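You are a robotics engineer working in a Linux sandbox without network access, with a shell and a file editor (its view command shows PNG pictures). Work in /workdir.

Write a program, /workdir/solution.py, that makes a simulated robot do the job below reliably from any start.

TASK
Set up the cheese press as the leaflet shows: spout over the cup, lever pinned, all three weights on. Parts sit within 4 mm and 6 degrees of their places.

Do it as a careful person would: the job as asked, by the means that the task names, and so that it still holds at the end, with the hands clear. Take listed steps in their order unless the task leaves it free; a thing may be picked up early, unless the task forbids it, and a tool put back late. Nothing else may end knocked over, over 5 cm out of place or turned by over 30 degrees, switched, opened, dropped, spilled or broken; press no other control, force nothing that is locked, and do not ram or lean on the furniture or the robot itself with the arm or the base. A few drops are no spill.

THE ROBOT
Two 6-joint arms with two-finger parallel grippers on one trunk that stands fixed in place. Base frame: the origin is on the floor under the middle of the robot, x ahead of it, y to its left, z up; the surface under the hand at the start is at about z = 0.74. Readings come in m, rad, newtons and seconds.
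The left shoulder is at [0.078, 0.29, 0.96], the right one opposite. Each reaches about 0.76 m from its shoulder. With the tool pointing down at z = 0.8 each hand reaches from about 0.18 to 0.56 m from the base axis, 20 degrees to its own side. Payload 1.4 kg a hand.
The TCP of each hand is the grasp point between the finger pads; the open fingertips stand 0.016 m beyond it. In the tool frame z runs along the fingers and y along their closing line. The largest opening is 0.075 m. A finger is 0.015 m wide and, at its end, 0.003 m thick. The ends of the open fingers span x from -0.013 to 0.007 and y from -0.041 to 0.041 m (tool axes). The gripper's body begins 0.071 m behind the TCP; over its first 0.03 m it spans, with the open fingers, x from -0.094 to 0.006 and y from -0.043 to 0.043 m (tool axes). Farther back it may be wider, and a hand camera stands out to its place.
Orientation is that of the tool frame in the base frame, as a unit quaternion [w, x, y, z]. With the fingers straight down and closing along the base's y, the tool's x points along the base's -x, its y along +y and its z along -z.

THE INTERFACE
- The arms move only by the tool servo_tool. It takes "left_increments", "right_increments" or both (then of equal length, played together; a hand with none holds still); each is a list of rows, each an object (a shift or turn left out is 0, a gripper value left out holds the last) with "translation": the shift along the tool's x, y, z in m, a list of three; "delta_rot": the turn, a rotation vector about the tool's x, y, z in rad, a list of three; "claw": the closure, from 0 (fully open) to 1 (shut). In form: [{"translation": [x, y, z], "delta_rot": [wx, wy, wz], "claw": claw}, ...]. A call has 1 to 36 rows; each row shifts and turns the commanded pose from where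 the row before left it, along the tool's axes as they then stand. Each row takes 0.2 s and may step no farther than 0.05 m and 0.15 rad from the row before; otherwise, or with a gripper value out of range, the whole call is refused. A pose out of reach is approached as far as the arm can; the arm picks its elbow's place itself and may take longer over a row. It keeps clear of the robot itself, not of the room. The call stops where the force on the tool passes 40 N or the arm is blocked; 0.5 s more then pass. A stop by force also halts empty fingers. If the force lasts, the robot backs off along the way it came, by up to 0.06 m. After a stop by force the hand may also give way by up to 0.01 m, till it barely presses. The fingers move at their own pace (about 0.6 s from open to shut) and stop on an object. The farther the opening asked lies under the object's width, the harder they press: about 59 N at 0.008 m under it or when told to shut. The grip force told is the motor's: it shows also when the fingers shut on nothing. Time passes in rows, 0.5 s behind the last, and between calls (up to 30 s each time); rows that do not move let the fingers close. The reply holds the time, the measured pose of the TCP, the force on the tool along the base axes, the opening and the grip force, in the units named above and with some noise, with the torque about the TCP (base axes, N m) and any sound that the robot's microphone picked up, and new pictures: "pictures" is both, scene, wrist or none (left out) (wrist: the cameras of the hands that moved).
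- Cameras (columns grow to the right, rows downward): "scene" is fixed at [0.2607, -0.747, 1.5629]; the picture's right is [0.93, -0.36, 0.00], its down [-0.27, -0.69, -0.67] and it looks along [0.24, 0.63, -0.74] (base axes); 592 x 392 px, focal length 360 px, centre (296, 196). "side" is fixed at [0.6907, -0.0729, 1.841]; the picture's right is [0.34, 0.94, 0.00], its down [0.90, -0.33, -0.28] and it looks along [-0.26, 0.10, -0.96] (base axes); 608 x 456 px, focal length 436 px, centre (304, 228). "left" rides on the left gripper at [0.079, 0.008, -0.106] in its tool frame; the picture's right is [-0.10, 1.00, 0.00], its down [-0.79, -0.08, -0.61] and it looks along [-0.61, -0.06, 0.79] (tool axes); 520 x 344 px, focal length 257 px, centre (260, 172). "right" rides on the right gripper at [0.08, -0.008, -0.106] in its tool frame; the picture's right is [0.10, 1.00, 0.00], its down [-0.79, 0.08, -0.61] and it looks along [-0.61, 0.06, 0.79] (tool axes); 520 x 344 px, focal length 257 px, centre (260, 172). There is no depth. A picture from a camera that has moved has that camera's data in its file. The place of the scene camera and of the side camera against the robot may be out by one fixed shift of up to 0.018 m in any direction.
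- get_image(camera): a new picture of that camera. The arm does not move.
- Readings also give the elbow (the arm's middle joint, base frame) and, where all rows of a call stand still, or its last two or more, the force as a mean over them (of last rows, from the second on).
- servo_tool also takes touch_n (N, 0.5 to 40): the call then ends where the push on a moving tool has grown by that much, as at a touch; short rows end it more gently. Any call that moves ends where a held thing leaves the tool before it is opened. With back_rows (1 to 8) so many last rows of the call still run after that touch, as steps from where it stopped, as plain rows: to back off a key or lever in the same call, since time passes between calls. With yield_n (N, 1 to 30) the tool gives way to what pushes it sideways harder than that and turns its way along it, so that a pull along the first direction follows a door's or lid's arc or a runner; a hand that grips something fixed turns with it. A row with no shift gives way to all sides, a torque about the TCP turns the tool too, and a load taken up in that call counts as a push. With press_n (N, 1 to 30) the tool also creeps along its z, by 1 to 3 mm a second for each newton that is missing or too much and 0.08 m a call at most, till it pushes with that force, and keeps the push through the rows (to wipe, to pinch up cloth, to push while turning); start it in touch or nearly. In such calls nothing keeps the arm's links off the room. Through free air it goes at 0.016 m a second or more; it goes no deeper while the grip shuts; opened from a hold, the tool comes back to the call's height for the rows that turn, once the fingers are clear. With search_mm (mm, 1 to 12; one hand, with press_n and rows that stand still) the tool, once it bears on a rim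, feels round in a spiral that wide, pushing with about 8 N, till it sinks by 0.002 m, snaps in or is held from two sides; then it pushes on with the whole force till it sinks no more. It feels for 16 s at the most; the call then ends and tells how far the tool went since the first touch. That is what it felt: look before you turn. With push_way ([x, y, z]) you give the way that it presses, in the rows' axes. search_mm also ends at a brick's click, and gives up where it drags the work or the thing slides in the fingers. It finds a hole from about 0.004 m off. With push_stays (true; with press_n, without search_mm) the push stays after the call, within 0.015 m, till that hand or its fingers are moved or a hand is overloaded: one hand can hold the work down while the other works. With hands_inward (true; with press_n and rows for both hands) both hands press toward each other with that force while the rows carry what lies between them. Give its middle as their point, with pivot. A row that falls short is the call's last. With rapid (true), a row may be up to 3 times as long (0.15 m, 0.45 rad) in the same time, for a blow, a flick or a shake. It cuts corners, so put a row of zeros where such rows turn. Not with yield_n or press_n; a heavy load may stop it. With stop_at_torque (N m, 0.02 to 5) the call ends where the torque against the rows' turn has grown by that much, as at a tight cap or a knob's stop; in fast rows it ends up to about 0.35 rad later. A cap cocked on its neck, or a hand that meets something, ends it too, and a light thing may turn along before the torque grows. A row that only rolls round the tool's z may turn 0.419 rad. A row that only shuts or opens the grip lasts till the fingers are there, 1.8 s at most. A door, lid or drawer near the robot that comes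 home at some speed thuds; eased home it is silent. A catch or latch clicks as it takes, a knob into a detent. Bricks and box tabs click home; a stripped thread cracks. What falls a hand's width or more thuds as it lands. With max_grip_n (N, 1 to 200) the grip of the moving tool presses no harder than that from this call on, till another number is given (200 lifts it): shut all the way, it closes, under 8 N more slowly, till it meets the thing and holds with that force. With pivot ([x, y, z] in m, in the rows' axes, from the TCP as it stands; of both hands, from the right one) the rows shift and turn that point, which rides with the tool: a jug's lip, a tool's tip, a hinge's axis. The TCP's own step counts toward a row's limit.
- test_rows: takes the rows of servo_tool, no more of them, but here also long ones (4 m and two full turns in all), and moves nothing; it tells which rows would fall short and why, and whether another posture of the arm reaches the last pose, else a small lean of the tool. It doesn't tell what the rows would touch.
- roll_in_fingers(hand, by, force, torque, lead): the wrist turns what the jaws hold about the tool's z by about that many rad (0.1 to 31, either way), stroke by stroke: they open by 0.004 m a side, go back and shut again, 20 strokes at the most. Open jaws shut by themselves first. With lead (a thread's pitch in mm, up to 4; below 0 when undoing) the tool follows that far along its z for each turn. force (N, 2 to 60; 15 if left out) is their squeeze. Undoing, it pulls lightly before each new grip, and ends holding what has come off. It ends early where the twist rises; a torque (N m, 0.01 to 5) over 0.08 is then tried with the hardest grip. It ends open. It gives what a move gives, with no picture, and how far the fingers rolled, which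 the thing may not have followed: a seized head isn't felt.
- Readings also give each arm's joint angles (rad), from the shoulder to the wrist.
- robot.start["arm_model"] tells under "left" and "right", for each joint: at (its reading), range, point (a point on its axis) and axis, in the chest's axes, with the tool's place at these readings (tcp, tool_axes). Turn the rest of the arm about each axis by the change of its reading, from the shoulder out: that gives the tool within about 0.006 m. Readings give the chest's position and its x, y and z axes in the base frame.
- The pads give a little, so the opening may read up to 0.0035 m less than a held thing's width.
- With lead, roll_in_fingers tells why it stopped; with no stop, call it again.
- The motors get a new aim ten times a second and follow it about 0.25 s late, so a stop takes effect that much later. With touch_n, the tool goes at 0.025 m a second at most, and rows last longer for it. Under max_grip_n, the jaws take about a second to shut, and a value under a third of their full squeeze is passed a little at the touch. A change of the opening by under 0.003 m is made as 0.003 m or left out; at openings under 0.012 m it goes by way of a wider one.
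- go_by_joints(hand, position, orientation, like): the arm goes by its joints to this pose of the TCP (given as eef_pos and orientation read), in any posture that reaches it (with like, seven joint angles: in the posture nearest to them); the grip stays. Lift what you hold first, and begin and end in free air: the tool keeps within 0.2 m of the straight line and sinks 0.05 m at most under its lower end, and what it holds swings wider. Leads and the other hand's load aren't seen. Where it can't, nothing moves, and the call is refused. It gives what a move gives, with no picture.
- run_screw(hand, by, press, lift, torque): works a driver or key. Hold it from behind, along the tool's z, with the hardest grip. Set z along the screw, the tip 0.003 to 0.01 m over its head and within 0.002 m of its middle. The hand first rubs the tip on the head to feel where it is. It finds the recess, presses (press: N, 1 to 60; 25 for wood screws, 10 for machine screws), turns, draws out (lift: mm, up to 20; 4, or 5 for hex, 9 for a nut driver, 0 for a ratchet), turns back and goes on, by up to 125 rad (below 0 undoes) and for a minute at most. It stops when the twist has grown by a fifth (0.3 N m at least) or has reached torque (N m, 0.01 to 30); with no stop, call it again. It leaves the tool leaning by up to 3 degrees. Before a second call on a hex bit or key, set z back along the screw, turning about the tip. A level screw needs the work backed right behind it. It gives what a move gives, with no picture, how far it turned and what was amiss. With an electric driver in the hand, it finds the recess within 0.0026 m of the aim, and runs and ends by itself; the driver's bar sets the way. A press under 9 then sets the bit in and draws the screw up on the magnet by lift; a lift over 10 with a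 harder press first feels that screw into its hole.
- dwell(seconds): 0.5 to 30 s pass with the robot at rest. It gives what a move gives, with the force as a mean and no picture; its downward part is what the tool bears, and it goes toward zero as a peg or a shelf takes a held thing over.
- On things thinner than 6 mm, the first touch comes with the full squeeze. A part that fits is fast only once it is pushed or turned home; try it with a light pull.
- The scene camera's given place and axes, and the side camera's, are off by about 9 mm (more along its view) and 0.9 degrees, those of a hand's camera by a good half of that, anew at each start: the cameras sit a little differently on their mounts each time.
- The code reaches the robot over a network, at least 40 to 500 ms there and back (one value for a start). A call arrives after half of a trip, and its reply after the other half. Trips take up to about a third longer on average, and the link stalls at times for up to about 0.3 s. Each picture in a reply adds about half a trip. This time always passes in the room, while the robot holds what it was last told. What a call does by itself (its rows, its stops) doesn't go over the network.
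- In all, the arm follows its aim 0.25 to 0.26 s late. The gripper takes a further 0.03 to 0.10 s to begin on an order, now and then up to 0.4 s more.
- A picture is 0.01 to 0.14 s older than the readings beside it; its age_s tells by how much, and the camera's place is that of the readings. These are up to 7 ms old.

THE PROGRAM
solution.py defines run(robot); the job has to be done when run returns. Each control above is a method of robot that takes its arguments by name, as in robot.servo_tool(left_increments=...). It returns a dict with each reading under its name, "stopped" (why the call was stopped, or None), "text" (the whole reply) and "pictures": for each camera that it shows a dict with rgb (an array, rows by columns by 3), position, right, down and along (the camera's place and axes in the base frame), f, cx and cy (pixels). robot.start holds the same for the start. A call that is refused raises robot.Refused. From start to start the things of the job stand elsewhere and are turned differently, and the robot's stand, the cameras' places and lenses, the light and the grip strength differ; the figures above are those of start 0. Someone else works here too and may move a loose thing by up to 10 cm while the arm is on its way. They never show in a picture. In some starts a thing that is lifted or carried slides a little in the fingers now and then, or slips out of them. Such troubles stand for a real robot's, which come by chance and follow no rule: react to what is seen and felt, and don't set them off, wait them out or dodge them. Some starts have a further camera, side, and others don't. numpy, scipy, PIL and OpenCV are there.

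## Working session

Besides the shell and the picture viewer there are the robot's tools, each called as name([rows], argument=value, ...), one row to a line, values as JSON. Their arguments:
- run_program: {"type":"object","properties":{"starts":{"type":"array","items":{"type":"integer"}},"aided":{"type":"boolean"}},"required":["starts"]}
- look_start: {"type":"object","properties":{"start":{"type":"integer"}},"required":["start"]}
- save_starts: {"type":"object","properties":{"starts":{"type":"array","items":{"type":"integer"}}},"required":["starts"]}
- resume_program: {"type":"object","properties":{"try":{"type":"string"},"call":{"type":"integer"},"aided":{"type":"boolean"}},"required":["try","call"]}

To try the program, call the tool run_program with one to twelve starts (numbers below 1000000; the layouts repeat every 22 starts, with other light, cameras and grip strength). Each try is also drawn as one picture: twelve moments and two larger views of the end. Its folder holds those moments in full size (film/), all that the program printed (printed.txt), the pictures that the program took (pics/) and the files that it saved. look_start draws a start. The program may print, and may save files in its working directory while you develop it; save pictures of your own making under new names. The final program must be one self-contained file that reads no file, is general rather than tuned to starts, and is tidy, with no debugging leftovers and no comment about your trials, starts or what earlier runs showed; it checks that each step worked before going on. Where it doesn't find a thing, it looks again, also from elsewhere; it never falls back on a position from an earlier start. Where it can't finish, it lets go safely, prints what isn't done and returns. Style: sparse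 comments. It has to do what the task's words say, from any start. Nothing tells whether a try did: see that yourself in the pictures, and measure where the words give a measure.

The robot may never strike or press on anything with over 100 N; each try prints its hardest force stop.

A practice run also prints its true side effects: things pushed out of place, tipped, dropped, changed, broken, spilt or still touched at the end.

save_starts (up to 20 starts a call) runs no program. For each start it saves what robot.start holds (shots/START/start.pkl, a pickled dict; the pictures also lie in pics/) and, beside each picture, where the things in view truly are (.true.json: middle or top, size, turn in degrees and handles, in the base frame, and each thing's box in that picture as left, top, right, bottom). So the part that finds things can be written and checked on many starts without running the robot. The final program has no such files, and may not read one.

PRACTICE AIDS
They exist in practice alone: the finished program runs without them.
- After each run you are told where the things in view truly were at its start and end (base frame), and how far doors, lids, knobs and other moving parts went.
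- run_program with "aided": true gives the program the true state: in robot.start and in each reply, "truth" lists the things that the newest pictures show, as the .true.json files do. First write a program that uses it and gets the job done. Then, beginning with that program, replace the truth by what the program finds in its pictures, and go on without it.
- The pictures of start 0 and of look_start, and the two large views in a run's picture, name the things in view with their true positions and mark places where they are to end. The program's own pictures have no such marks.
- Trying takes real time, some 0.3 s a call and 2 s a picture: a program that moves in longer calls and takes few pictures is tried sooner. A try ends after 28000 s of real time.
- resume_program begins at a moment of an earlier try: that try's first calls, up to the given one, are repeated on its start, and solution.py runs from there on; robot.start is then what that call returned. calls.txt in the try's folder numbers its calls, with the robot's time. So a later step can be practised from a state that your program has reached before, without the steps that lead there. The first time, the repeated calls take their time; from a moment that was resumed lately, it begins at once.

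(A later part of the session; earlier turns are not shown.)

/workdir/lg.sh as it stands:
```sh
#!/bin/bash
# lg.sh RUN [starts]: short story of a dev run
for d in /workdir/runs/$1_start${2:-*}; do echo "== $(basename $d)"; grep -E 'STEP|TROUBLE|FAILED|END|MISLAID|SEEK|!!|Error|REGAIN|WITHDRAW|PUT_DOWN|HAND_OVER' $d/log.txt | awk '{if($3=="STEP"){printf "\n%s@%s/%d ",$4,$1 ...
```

run_program(starts=[111,112,114,116,118,119,125,126,128,130], aided=true)

```text
start 111: the program ran to its end; ended at 1400 s after 822 calls; force stops 0; side effects: press spindle is still touched; picture: runs/016_start111/film.png
truly, at the start (base frame, m): cheese press base middle [0.533, 0.123, 0.844], turned -86.0 degrees; whey cup middle [0.333, 0.263, 0.757], turned -60.0 degrees; drip pan middle [0.362, 0.412, 0.75], turned 162.0 degrees; curd mold middle [0.515, 0.338, 0.77], turned 10.0 degrees; follower middle [0.319, 0.055, 0.757], turned 102.0 degrees; guide post middle [0.662, -0.091, 0.831], turned -5.0 degrees; cross bar middle [0.413, -0.184, 0.749], turned -90.0 degrees; plunger middle [0.308, -0.302, 0.78], turned -169.0 degrees; press lever middle [0.491, -0.217, 0.75], turned -86.0 degrees; pivot pin middle [0.531, 0.437, 0.749], turned -59.0 degrees; weight spindle middle [0.392, -0.374, 0.78], turned 156.0 degrees; iron weight middle [0.313, -0.216, 0.748], turned 26.0 degrees; iron weight middle [0.68, -0.241, 0.748], turned 10.0 degrees; iron weight middle [0.305, -0.417, 0.748], turned 84.0 degrees
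truly, at the end (base frame, m): cheese press base middle [0.533, 0.123, 0.844], turned -86.0 degrees; whey cup middle [0.452, 0.119, 0.763], turned -44.0 degrees; drip pan middle [0.543, 0.124, 0.798], turned -86.0 degrees; curd mold middle [0.565, 0.125, 0.822], turned -17.0 degrees; follower middle [0.566, 0.125, 0.847], turned 114.0 degrees; guide post middle [0.57, 0.035, 0.857], turned 93.0 degrees; cross bar middle [0.564, 0.126, 0.889], turned -87.0 degrees; plunger middle [0.564, 0.126, 0.904], turned -87.0 degrees; press lever middle [0.568, 0.07, 0.927], turned -86.0 degrees; pivot pin middle [0.55, 0.214, 0.927], turned -87.0 degrees; weight spindle middle [0.39, -0.374, 0.822], turned 158.0 degrees; iron weight middle [0.313, -0.216, 0.748], turned 26.0 degrees; iron weight middle [0.68, -0.241, 0.748], turned 10.0 degrees; iron weight middle [0.305, -0.417, 0.748], turned 84.0 degrees

start 112: the program ran to its end; ended at 21 s after 8 calls; force stops 0; side effects: none; picture: runs/016_start112/film.png
truly, at the start (base frame, m): cheese press base middle [0.574, 0.016, 0.844], turned -91.0 degrees; whey cup middle [0.708, 0.315, 0.757], turned 113.0 degrees; drip pan middle [0.413, 0.308, 0.75], turned -80.0 degrees; curd mold middle [0.568, 0.238, 0.77], turned 179.0 degrees; follower middle [0.382, -0.109, 0.757], turned 16.0 degrees; guide post middle [0.626, -0.17, 0.831], turned -78.0 degrees; cross bar middle [0.467, -0.324, 0.749], turned 99.0 degrees; plunger middle [0.743, -0.345, 0.78], turned 108.0 degrees; press lever middle [0.558, -0.309, 0.75], turned -88.0 degrees; pivot pin middle [0.373, 0.146, 0.749], turned -159.0 degrees; weight spindle middle [0.618, -0.247, 0.79], turned -13.0 degrees; iron weight middle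 [0.365, -0.274, 0.748], turned -40.0 degrees; iron weight middle [0.497, -0.54, 0.748], turned 95.0 degrees; iron weight middle [0.375, -0.536, 0.748], turned 99.0 degrees
truly, at the end (base frame, m): cheese press base middle [0.574, 0.016, 0.844], turned -91.0 degrees; whey cup middle [0.708, 0.315, 0.757], turned 113.0 degrees; drip pan middle [0.413, 0.308, 0.75], turned -80.0 degrees; curd mold middle [0.568, 0.238, 0.77], turned 179.0 degrees; follower middle [0.382, -0.109, 0.757], turned 16.0 degrees; guide post middle [0.626, -0.17, 0.831], turned -78.0 degrees; cross bar middle [0.467, -0.324, 0.749], turned 99.0 degrees; plunger middle [0.743, -0.345, 0.78], turned 108.0 degrees; press lever middle [0.558, -0.309, 0.75], turned -88.0 degrees; pivot pin middle [0.373, 0.146, 0.749], turned -159.0 degrees; weight spindle middle [0.618, -0.247, 0.79], turned -13.0 degrees; iron weight middle [0.365, -0.274, 0.748], turned -40.0 degrees; iron weight middle [0.497, -0.54, 0.748], turned 95.0 degrees; iron weight middle [0.375, -0.536, 0.748], turned 99.0 degrees
Stopped: out of reach
Not done: cup, pan, mold, follower, post, bar, plunger, lever, pin, spindle, weight 1, weight 2, weight 3

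start 114: the program ran to its end; ended at 150 s after 49 calls; force stops 0; side effects: none; picture: runs/016_start114/film.png
truly, at the start (base frame, m): cheese press base middle [0.494, 0.06, 0.844], turned -90.0 degrees; whey cup middle [0.317, 0.127, 0.757], turned 168.0 degrees; drip pan middle [0.32, 0.298, 0.75], turned 2.0 degrees; curd mold middle [0.463, 0.286, 0.77], turned 108.0 degrees; follower middle [0.335, -0.007, 0.757], turned -105.0 degrees; guide post middle [0.682, 0.037, 0.831], turned -74.0 degrees; cross bar middle [0.434, -0.289, 0.749], turned 89.0 degrees; plunger middle [0.633, -0.421, 0.78], turned -51.0 degrees; press lever middle [0.52, -0.277, 0.75], turned -90.0 degrees; pivot pin middle [0.45, 0.448, 0.749], turned 54.0 degrees; weight spindle middle [0.681, -0.331, 0.754], turned -84.0 degrees; iron weight middle [0.327, -0.165, 0.748], turned -131.0 degrees; iron weight middle [0.343, -0.272, 0.748], turned 136.0 degrees; iron weight middle [0.329, -0.489, 0.748], turned 66.0 degrees
truly, at the end (base frame, m): cheese press base middle [0.494, 0.06, 0.844], turned -90.0 degrees; whey cup middle [0.389, 0.139, 0.757], turned 167.0 degrees; drip pan middle [0.32, 0.298, 0.75], turned 2.0 degrees; curd mold middle [0.463, 0.286, 0.77], turned 108.0 degrees; follower middle [0.335, -0.007, 0.757], turned -105.0 degrees; guide post middle [0.682, 0.037, 0.831], turned -74.0 degrees; cross bar middle [0.434, -0.289, 0.749], turned 89.0 degrees; plunger middle [0.633, -0.421, 0.78], turned -51.0 degrees; press lever middle [0.52, -0.277, 0.75], turned -90.0 degrees; pivot pin middle [0.45, 0.448, 0.749], turned 54.0 degrees; weight spindle middle [0.681, -0.331, 0.754], turned -84.0 degrees; iron weight middle [0.327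, -0.165, 0.748], turned -131.0 degrees; iron weight middle [0.343, -0.272, 0.748], turned 136.0 degrees; iron weight middle [0.329, -0.489, 0.748], turned 66.0 degrees
Stopped: cup: it is not to be found
Not done: cup, pan, mold, follower, post, bar, plunger, lever, pin, spindle, weight 1, weight 2, weight 3

start 116: the program ran to its end; ended at 1286 s after 648 calls; force stops 0; side effects: none; picture: runs/016_start116/film.png
truly, at the start (base frame, m): cheese press base middle [0.542, 0.053, 0.844], turned -89.0 degrees; whey cup middle [0.373, 0.258, 0.757], turned 64.0 degrees; drip pan middle [0.484, 0.474, 0.75], turned 96.0 degrees; curd mold middle [0.663, 0.382, 0.77], turned 55.0 degrees; follower middle [0.356, -0.038, 0.757], turned -24.0 degrees; guide post middle [0.71, 0.014, 0.831], turned 11.0 degrees; cross bar middle [0.477, -0.297, 0.749], turned -90.0 degrees; plunger middle [0.619, -0.376, 0.78], turned -120.0 degrees; press lever middle [0.567, -0.353, 0.75], turned -92.0 degrees; pivot pin middle [0.344, 0.109, 0.749], turned 102.0 degrees; weight spindle middle [0.666, -0.451, 0.78], turned -160.0 degrees; iron weight middle [0.536, -0.129, 0.748], turned 178.0 degrees; iron weight middle [0.381, -0.142, 0.748], turned 52.0 degrees; iron weight middle [0.39, -0.457, 0.748], turned 47.0 degrees
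truly, at the end (base frame, m): cheese press base middle [0.542, 0.053, 0.844], turned -89.0 degrees; whey cup middle [0.46, 0.053, 0.763], turned 66.0 degrees; drip pan middle [0.554, 0.056, 0.798], turned -89.0 degrees; curd mold middle [0.572, 0.056, 0.822], turned 43.0 degrees; follower middle [0.571, 0.057, 0.847], turned -1.0 degrees; guide post middle [0.575, -0.036, 0.857], turned 91.0 degrees; cross bar middle [0.573, 0.054, 0.889], turned 90.0 degrees; plunger middle [0.573, 0.054, 0.903], turned -90.0 degrees; press lever middle [0.574, -0.001, 0.925], turned -89.0 degrees; pivot pin middle [0.563, 0.144, 0.928], turned -89.0 degrees; weight spindle middle [0.577, -0.146, 0.954], turned -134.0 degrees; iron weight middle [0.576, -0.146, 0.973], turned 145.0 degrees; iron weight middle [0.577, -0.145, 0.942], turned 70.0 degrees; iron weight middle [0.577, -0.145, 0.958], turned 91.0 degrees
Stopped: the weight 2 has shifted
Not done: weight 2

start 118: the program ran to its end; ended at 811 s after 464 calls; force stops 0; side effects: none; picture: runs/016_start118/film.png
truly, at the start (base frame, m): cheese press base middle [0.468, 0.126, 0.844], turned -89.0 degrees; whey cup middle [0.233, 0.223, 0.757], turned -107.0 degrees; drip pan middle [0.299, 0.423, 0.75], turned 52.0 degrees; curd mold middle [0.68, 0.322, 0.77], turned 38.0 degrees; follower middle [0.243, 0.026, 0.757], turned -77.0 degrees; guide post middle [0.441, -0.378, 0.831], turned 158.0 degrees; cross bar middle [0.323, -0.221, 0.749], turned -94.0 degrees; plunger middle [0.566, -0.19, 0.78], turned 168.0 degrees; press lever middle [0.392, -0.214, 0.75], turned -91.0 degrees; pivot pin middle [0.534, 0.356, 0.749], turned -161.0 degrees; weight spindle middle [0.57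, -0.12, 0.78], turned -116.0 degrees; iron weight middle [0.23, -0.174, 0.748], turned -80.0 degrees; iron weight middle [0.211, -0.305, 0.748], turned 179.0 degrees; iron weight middle [0.303, -0.46, 0.748], turned -142.0 degrees
truly, at the end (base frame, m): cheese press base middle [0.468, 0.126, 0.844], turned -89.0 degrees; whey cup middle [0.387, 0.126, 0.763], turned 154.0 degrees; drip pan middle [0.48, 0.128, 0.798], turned -89.0 degrees; curd mold middle [0.499, 0.129, 0.822], turned 33.0 degrees; follower middle [0.499, 0.129, 0.847], turned -13.0 degrees; guide post middle [0.501, 0.037, 0.857], turned -89.0 degrees; cross bar middle [0.499, 0.127, 0.889], turned -89.0 degrees; plunger middle [0.499, 0.128, 0.904], turned 91.0 degrees; press lever middle [0.5, 0.071, 0.927], turned -89.0 degrees; pivot pin middle [0.489, 0.216, 0.928], turned -89.0 degrees; weight spindle middle [0.504, -0.074, 0.957], turned -175.0 degrees; iron weight middle [0.23, -0.174, 0.748], turned -80.0 degrees; iron weight middle [0.211, -0.305, 0.748], turned 179.0 degrees; iron weight middle [0.303, -0.46, 0.748], turned -142.0 degrees
Stopped: weight 1: out of reach
Not done: weight 1, weight 2, weight 3

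start 119: the program ran to its end; ended at 1041 s after 508 calls; force stops 2, the hardest at 40 N; side effects: none; picture: runs/016_start119/film.png
truly, at the start (base frame, m): cheese press base middle [0.483, 0.096, 0.844], turned -79.0 degrees; whey cup middle [0.261, 0.123, 0.757], turned 152.0 degrees; drip pan middle [0.373, 0.443, 0.75], turned -143.0 degrees; curd mold middle [0.72, 0.334, 0.77], turned 22.0 degrees; follower middle [0.257, -0.061, 0.757], turned 24.0 degrees; guide post middle [0.362, -0.112, 0.831], turned 77.0 degrees; cross bar middle [0.367, -0.269, 0.749], turned -91.0 degrees; plunger middle [0.268, -0.15, 0.78], turned 171.0 degrees; press lever middle [0.44, -0.265, 0.75], turned -91.0 degrees; pivot pin middle [0.523, 0.331, 0.749], turned 4.0 degrees; weight spindle middle [0.625, -0.216, 0.754], turned -42.0 degrees; iron weight middle [0.506, -0.124, 0.748], turned -160.0 degrees; iron weight middle [0.289, -0.228, 0.748], turned 57.0 degrees; iron weight middle [0.364, -0.458, 0.748], turned 165.0 degrees
truly, at the end (base frame, m): cheese press base middle [0.483, 0.096, 0.844], turned -78.0 degrees; whey cup middle [0.404, 0.081, 0.763], turned 88.0 degrees; drip pan middle [0.493, 0.098, 0.798], turned -78.0 degrees; curd mold middle [0.514, 0.103, 0.822], turned 20.0 degrees; follower middle [0.515, 0.103, 0.847], turned 84.0 degrees; guide post middle [0.533, 0.015, 0.857], turned 102.0 degrees; cross bar middle [0.514, 0.103, 0.889], turned -78.0 degrees; plunger middle [0.514, 0.104, 0.904], turned -78.0 degrees; press lever middle [0.525, 0.05, 0.925], turned -78.0 degrees; pivot pin middle [0.393, -0.089, 0.749], turned -139.0 degrees; weight spindle middle [0.625, -0.216, 0.754], turned -42.0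 degrees; iron weight middle [0.506, -0.124, 0.748], turned -160.0 degrees; iron weight middle [0.289, -0.228, 0.748], turned 57.0 degrees; iron weight middle [0.364, -0.458, 0.748], turned 165.0 degrees
Stopped: pin: the lever cannot be held
Not done: lever, pin, spindle, weight 1, weight 2, weight 3

start 125: the program ran to its end; ended at 303 s after 162 calls; force stops 0; side effects: none; picture: runs/016_start125/film.png
truly, at the start (base frame, m): cheese press base middle [0.559, 0.139, 0.844], turned -88.0 degrees; whey cup middle [0.421, 0.359, 0.757], turned 5.0 degrees; drip pan middle [0.495, 0.552, 0.75], turned 132.0 degrees; curd mold middle [0.688, 0.356, 0.77], turned -18.0 degrees; follower middle [0.363, 0.109, 0.757], turned 117.0 degrees; guide post middle [0.743, -0.177, 0.831], turned 39.0 degrees; cross bar middle [0.434, -0.298, 0.749], turned -101.0 degrees; plunger middle [0.598, -0.059, 0.78], turned 99.0 degrees; press lever middle [0.543, -0.191, 0.75], turned -92.0 degrees; pivot pin middle [0.386, 0.284, 0.749], turned 70.0 degrees; weight spindle middle [0.714, -0.038, 0.78], turned -69.0 degrees; iron weight middle [0.381, -0.09, 0.748], turned -158.0 degrees; iron weight middle [0.471, -0.121, 0.748], turned 37.0 degrees; iron weight middle [0.338, -0.297, 0.748], turned -77.0 degrees
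truly, at the end (base frame, m): cheese press base middle [0.559, 0.139, 0.844], turned -88.0 degrees; whey cup middle [0.479, 0.136, 0.763], turned -6.0 degrees; drip pan middle [0.57, 0.141, 0.798], turned -88.0 degrees; curd mold middle [0.689, 0.348, 0.784], turned 26.0 degrees; follower middle [0.363, 0.109, 0.757], turned 117.0 degrees; guide post middle [0.743, -0.177, 0.831], turned 39.0 degrees; cross bar middle [0.434, -0.298, 0.749], turned -101.0 degrees; plunger middle [0.598, -0.059, 0.78], turned 99.0 degrees; press lever middle [0.543, -0.191, 0.75], turned -92.0 degrees; pivot pin middle [0.386, 0.284, 0.749], turned 70.0 degrees; weight spindle middle [0.492, -0.375, 0.77], turned -150.0 degrees; iron weight middle [0.381, -0.09, 0.748], turned -158.0 degrees; iron weight middle [0.471, -0.121, 0.748], turned 37.0 degrees; iron weight middle [0.338, -0.297, 0.748], turned -77.0 degrees
Stopped: mold: no way to grip it
Not done: mold, follower, post, bar, plunger, lever, pin, spindle, weight 1, weight 2, weight 3

start 126: the program ran to its end; ended at 312 s after 158 calls; force stops 0; side effects: none; picture: runs/016_start126/film.png
truly, at the start (base frame, m): cheese press base middle [0.612, 0.001, 0.844], turned -97.0 degrees; whey cup middle [0.408, 0.108, 0.757], turned -105.0 degrees; drip pan middle [0.478, 0.267, 0.75], turned -58.0 degrees; curd mold middle [0.698, 0.279, 0.77], turned 0.0 degrees; follower middle [0.409, -0.057, 0.757], turned 24.0 degrees; guide post middle [0.542, -0.434, 0.776], turned -180.0 degrees; cross bar middle [0.532, -0.42, 0.749], turned -89.0 degrees; plunger middle [0.64, -0.224, 0.78], turned -138.0 degrees; press lever middle [0.583, -0.391, 0.75], turned -90.0 degrees; pivot pin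 middle [0.554, 0.146, 0.749], turned -92.0 degrees; weight spindle middle [0.453, -0.449, 0.77], turned -54.0 degrees; iron weight middle [0.451, -0.201, 0.748], turned -169.0 degrees; iron weight middle [0.408, -0.283, 0.748], turned -103.0 degrees; iron weight middle [0.427, -0.376, 0.748], turned -80.0 degrees
truly, at the end (base frame, m): cheese press base middle [0.612, 0.001, 0.844], turned -97.0 degrees; whey cup middle [0.533, 0.012, 0.763], turned -150.0 degrees; drip pan middle [0.624, -0.002, 0.798], turned -96.0 degrees; curd mold middle [0.645, -0.003, 0.822], turned -44.0 degrees; follower middle [0.643, -0.004, 0.847], turned 15.0 degrees; guide post middle [0.542, -0.434, 0.776], turned -180.0 degrees; cross bar middle [0.532, -0.42, 0.749], turned -89.0 degrees; plunger middle [0.64, -0.224, 0.78], turned -138.0 degrees; press lever middle [0.583, -0.391, 0.75], turned -90.0 degrees; pivot pin middle [0.554, 0.146, 0.749], turned -92.0 degrees; weight spindle middle [0.453, -0.449, 0.77], turned -54.0 degrees; iron weight middle [0.451, -0.201, 0.748], turned -169.0 degrees; iron weight middle [0.408, -0.283, 0.748], turned -103.0 degrees; iron weight middle [0.427, -0.376, 0.748], turned -80.0 degrees
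Stopped: post: no way to grip it
Not done: post, bar, plunger, lever, pin, spindle, weight 1, weight 2, weight 3

start 128: the program ran to its end; ended at 1254 s after 643 calls; force stops 0; side effects: none; picture: runs/016_start128/film.png
truly, at the start (base frame, m): cheese press base middle [0.554, 0.144, 0.844], turned -95.0 degrees; whey cup middle [0.356, 0.258, 0.757], turned -65.0 degrees; drip pan middle [0.372, 0.503, 0.75], turned -100.0 degrees; curd mold middle [0.576, 0.494, 0.77], turned -137.0 degrees; follower middle [0.359, 0.046, 0.757], turned -105.0 degrees; guide post middle [0.445, -0.092, 0.776], turned 0.0 degrees; cross bar middle [0.438, -0.188, 0.749], turned -93.0 degrees; plunger middle [0.664, -0.106, 0.78], turned 143.0 degrees; press lever middle [0.49, -0.182, 0.75], turned -90.0 degrees; pivot pin middle [0.338, 0.153, 0.749], turned 0.0 degrees; weight spindle middle [0.443, -0.367, 0.78], turned -104.0 degrees; iron weight middle [0.325, -0.085, 0.748], turned -62.0 degrees; iron weight middle [0.354, -0.163, 0.748], turned -3.0 degrees; iron weight middle [0.33, -0.322, 0.748], turned 172.0 degrees
truly, at the end (base frame, m): cheese press base middle [0.554, 0.144, 0.844], turned -95.0 degrees; whey cup middle [0.475, 0.151, 0.763], turned -49.0 degrees; drip pan middle [0.566, 0.142, 0.798], turned -94.0 degrees; curd mold middle [0.585, 0.141, 0.822], turned -175.0 degrees; follower middle [0.586, 0.141, 0.847], turned -88.0 degrees; guide post middle [0.578, 0.051, 0.857], turned 85.0 degrees; cross bar middle [0.586, 0.141, 0.889], turned 85.0 degrees; plunger middle [0.586, 0.142, 0.903], turned 85.0 degrees; press lever middle [0.581, 0.086, 0.925], turned -95.0 degrees; pivot pin middle [0.585, 0.231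, 0.928], turned -95.0 degrees; weight spindle middle [0.57, -0.059, 0.954], turned -70.0 degrees; iron weight middle [0.57, -0.058, 0.943], turned -93.0 degrees; iron weight middle [0.57, -0.06, 0.959], turned 39.0 degrees; iron weight middle [0.33, -0.322, 0.748], turned 172.0 degrees
Stopped: weight 3: no way to grip it
Not done: weight 3

start 130: the program ran to its end; ended at 1016 s after 620 calls; force stops 0; side effects: none; picture: runs/016_start130/film.png
truly, at the start (base frame, m): cheese press base middle [0.587, 0.154, 0.844], turned -98.0 degrees; whey cup middle [0.373, 0.277, 0.757], turned -88.0 degrees; drip pan middle [0.399, 0.432, 0.75], turned 145.0 degrees; curd mold middle [0.571, 0.476, 0.77], turned 110.0 degrees; follower middle [0.341, -0.029, 0.757], turned 60.0 degrees; guide post middle [0.733, -0.233, 0.831], turned 46.0 degrees; cross bar middle [0.467, -0.241, 0.749], turned -93.0 degrees; plunger middle [0.666, -0.086, 0.78], turned 74.0 degrees; press lever middle [0.533, -0.244, 0.75], turned -89.0 degrees; pivot pin middle [0.37, 0.154, 0.749], turned -41.0 degrees; weight spindle middle [0.597, -0.408, 0.78], turned -152.0 degrees; iron weight middle [0.466, -0.054, 0.748], turned 164.0 degrees; iron weight middle [0.371, -0.429, 0.748], turned -94.0 degrees; iron weight middle [0.382, -0.219, 0.748], turned 53.0 degrees
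truly, at the end (base frame, m): cheese press base middle [0.587, 0.155, 0.844], turned -99.0 degrees; whey cup middle [0.507, 0.167, 0.763], turned -99.0 degrees; drip pan middle [0.598, 0.151, 0.798], turned -98.0 degrees; curd mold middle [0.618, 0.149, 0.822], turned 66.0 degrees; follower middle [0.618, 0.15, 0.847], turned 69.0 degrees; guide post middle [0.605, 0.06, 0.857], turned 81.0 degrees; cross bar middle [0.619, 0.15, 0.889], turned -99.0 degrees; plunger middle [0.619, 0.15, 0.903], turned 81.0 degrees; press lever middle [0.61, 0.095, 0.925], turned -99.0 degrees; pivot pin middle [0.623, 0.24, 0.928], turned -98.0 degrees; weight spindle middle [0.587, -0.049, 0.954], turned -131.0 degrees; iron weight middle [0.587, -0.049, 0.942], turned 159.0 degrees; iron weight middle [0.586, -0.051, 0.973], turned -60.0 degrees; iron weight middle [0.587, -0.049, 0.958], turned 103.0 degrees
The press is set up.
```

```bash
cd /workdir; W=900 ./lg.sh 016
```

```text
== 016_start111

cup@43/95 
pan@66/147 |73 !! servo_tool {'stopped': 'stopped in row 6 (left hand): the held thi|73 TROUBLE pan: stopped in row 6 (left hand): the held thing left the to|73 SEEK pan
mold@113/234 
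follower@137/270 
post@164/311 |208 WITHDRAW post gap 3.9
bar@235/423 |244 HAND_OVER bar left
plunger@283/508 |313 TROUBLE plunger: it is not in its place|345 TROUBLE plunger: it is not in its place|375 TROUBLE plunger: it is not in its place
lever@402/686 |411 HAND_OVER lever right
pin@453/774 |464 TROUBLE pin: row 19 steps farther than a row can; nothing moved|513 WITHDRAW pin gap 29.8|556 WITHDRAW pin gap 28.6|596 WITHDRAW pin gap 18.5|602 TROUBLE pin: out of reach|651 WITHDRAW pin gap 29.1|689 WITHDRAW pin gap 16.9|695 TROUBLE pin: out of reach|712 TROUBLE pin: out of reach|727 TROUBLE pin: out of reach|743 TROUBLE pin: out of reach|759 TROUBLE pin: out of reach
spindle@811/1378 |821 END cpu 94 mem 312

== 016_start112
|8 END cpu 3 mem 222

== 016_start114

cup@43/103 |45 MISLAID cup|45 TROUBLE cup: it has moved|45 SEEK cup|48 TROUBLE cup: it is not to be found|48 SEEK cup|48 TROUBLE cup: it is not to be found|48 SEEK cup|48 TROUBLE cup: it is not to be found|48 SEEK cup|48 TROUBLE cup: it is not to be found|48 SEEK cup|48 TROUBLE cup: it is not to be found|48 SEEK cup|48 TROUBLE cup: it is not to be found|48 SEEK cup|48 TROUBLE cup: it is not to be found|48 SEEK cup|48 TROUBLE cup: it is not to be found|48 SEEK cup|48 TROUBLE cup: it is not to be found|48 FAILED cup|49 END cpu 33 mem 304

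== 016_start116
|43 SEEK post
cup@65/205 
pan@91/247 
mold@122/298 
follower@157/349 
post@183/387 |183 SEEK post|210 TROUBLE post: it is not to be found|210 SEEK post|234 TROUBLE post: it is not to be found|234 SEEK post|261 PUT_DOWN post right
bar@305/679 |315 HAND_OVER bar right
plunger@359/776 
lever@390/833 |400 HAND_OVER lever right
pin@438/917 |452 PUT_DOWN pin right
spindle@517/1057 
weight@552/1118 
weight@584/1170 
weight@614/1216 
inspect@641/1261 |648 END cpu 174 mem 326

== 016_start118

cup@43/92 
pan@74/156 |77 MISLAID pan|77 TROUBLE pan: it has moved|77 SEEK pan
mold@107/213 
follower@132/248 
post@159/285 
bar@198/348 
plunger@235/408 |265 TROUBLE plunger: it is not in its place
lever@294/504 
pin@326/553 
spindle@380/621 
weight@410/669 |416 !! servo_tool {'left hand out of reach, approached as far as the arm |416 TROUBLE weight 1: out of reach|423 !! servo_tool {'right hand out of reach, approached as far as the arm|423 TROUBLE weight 1: out of reach|429 !! servo_tool {'left hand out of reach, approached as far as the arm |429 TROUBLE weight 1: out of reach|436 !! servo_tool {'right hand out of reach, approached as far as the arm|436 TROUBLE weight 1: out of reach|441 !! servo_tool {'right hand out of reach, approached as far as the arm|441 TROUBLE weight 1: out of reach|444 !! servo_tool {'right hand out of reach, approached as far as the arm|444 TROUBLE weight 1: out of reach|450 !! servo_tool {'left hand out of reach, approached as far as the arm |450 TROUBLE weight 1: out of reach|451 !! servo_tool {'left hand out of reach, approached as far as the arm |451 TROUBLE weight 1: out of reach|456 !! servo

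== 016_start119

cup@43/113 
pan@70/181 |75 MISLAID pan|76 TROUBLE pan: it has moved|76 SEEK pan
mold@108/258 
follower@139/312 
post@167/360 
bar@199/429 
plunger@235/500 
lever@270/568 |282 PUT_DOWN lever right
pin@326/682 |329 TROUBLE pin: it is not to be seen|329 SEEK pin|341 PUT_DOWN pin left|364 TROUBLE pin: it has moved|365 !! servo_tool {'stopped': 'stopped in row 5 (right hand): the force o|365 TROUBLE pin: stopped in row 5 (right hand): the force on the tool pas|421 WITHDRAW pin gap 17.9|428 TROUBLE pin: out of reach|470 WITHDRAW pin gap 18.8|487 TROUBLE pin: out of reach|488 !! servo_tool {'stopped': 'stopped in row 5 (right hand): the force o|488 TROUBLE pin: stopped in row 5 (right hand): the force on the tool pas|491 TROUBLE pin: the lever cannot be held|493 TROUBLE pin: the lever cannot be held|495 TROUBLE pin: the lever cannot be held|497 TROUBLE pin: the lever cannot be held|497 FAILED pin
pin(aside)@497/1014 |497 PUT_DOWN pin left|508 END cpu 72 mem 327

== 016_start125

spindle(aside)@43/93 |52 PUT_DOWN spindle right|61 MISLAID spindle
cup@61/140 
pan@87/178 |96 PUT_DOWN pan left
mold@131/247 |141 !! servo_tool {'stopped': 'stopped in row 7 (left hand): the held thi|141 TROUBLE mold: stopped in row 7 (left hand): the held thing left the t|141 SEEK mold|145 TROUBLE mold: it has moved|155 !! servo_tool {'stopped': 'stopped in row 14 (left hand): the held th|155 TROUBLE mold: stopped in row 14 (left hand): the held thing left the |155 SEEK mold|161 TROUBLE mold: no way to grip it|161 TROUBLE mold: no way to grip it|161 TROUBLE mold: no way to grip it|161 TROUBLE mold: no way to grip it|161 TROUBLE mold: no way to grip it|161 TROUBLE mold: no way to grip it|161 TROUBLE mold: no way to grip it|161 FAILED mold|162 END cpu 41 mem 294

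== 016_start126

cup@43/102 
pan@69/166 
mold@95/209 
follower@125/252 
post@157/303 |157 TROUBLE post: no way to grip it|157 TROUBLE post: no way to grip it|157 TROUBLE post: no way to grip it|157 TROUBLE post: no way to grip it|157 TROUBLE post: no way to grip it|157 TROUBLE post: no way to grip it|157 TROUBLE post: no way to grip it|157 TROUBLE post: no way to grip it|157 TROUBLE post: no way to grip it|157 TROUBLE post: no way to grip it|157 FAILED post|158 END cpu 43 mem 308

== 016_start128

cup@43/106 |45 MISLAID cup|45 TROUBLE cup: it has moved|45 SEEK cup|56 MISLAID pan|71 TROUBLE cup: it is not in its place|104 WITHDRAW cup gap 6.1
pan@157/377 |157 SEEK pan
mold@190/438 
follower@221/484 
post@245/521 |254 PUT_DOWN post left
bar@307/646 |318 HAND_OVER bar right
plunger@355/737 |364 PUT_DOWN plunger right
lever@405/835 |415 HAND_OVER lever right
pin@459/928 |468 PUT_DOWN pin left
spindle@543/1078 
weight@575/1139 
weight@611/1197 
weight@642/1244 |642 TROUBLE weight 3: no way to grip it|642 TROUBLE weight 3: no way to grip it|642 TROUBLE weight 3: no way to grip it|642 TROUBLE weight 3: no way to grip it|642 TROUBLE weight 3: no way to grip it|642 TROUBLE weight 3: no way to grip it|642 TROUBLE weight 3: no way to grip it|642 TROUBLE weight 3: no way to grip it|642 TROUBLE weight 3: no way to grip it|642 TROUBLE weight 3: no way to grip it|642 FAILED weight 3|643 END cpu 93 mem 309

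== 016_start130

cup@43/92 
pan@69/142 
mold@100/187 
follower@127/224 
post@158/267 
bar@194/327 |205 HAND_OVER bar left
plunger@243/412 
lever@275/467 |287 HAND_OVER lever right
pin@328/549 |382 WITHDRAW pin gap 42.9|386 TROUBLE pin: out of reach
spindle@452/732 
weight@485/787 
weight@517/835 |554 TROUBLE weight 2: it is not in its place
weight@585/945 
inspect@613/986 |620 END cpu 72 mem 331
```

```bash
cd /workdir; ls; wc -l src/*.py
```

```text
S.py
build.py
dev
dv.py
ed.py
ex
lf.sh
lg.sh
lv.py
mont.py
pics
rl.py
runs
shots
solution.py
src
start0
t_all.py
t_cam.py
t_crop.py
t_dbg.py
t_err.py
t_err2.py
t_find.py
t_fing.py
t_lab.py
t_mock.py
t_pin.py
t_plan.py
t_rough.py
t_smoke.py
t_stiff.py
t_stiff2.py
t_track.py
t_x.py
tl.py
v
   172 src/a_geometry.py
   249 src/b_shapes.py
   241 src/c_world.py
    39 src/d_body.py
   310 src/e_vision.py
   220 src/f_search.py
   126 src/g_room.py
   225 src/h_plan.py
   272 src/i_pilot.py
   487 src/j_job.py
  2341 total
```

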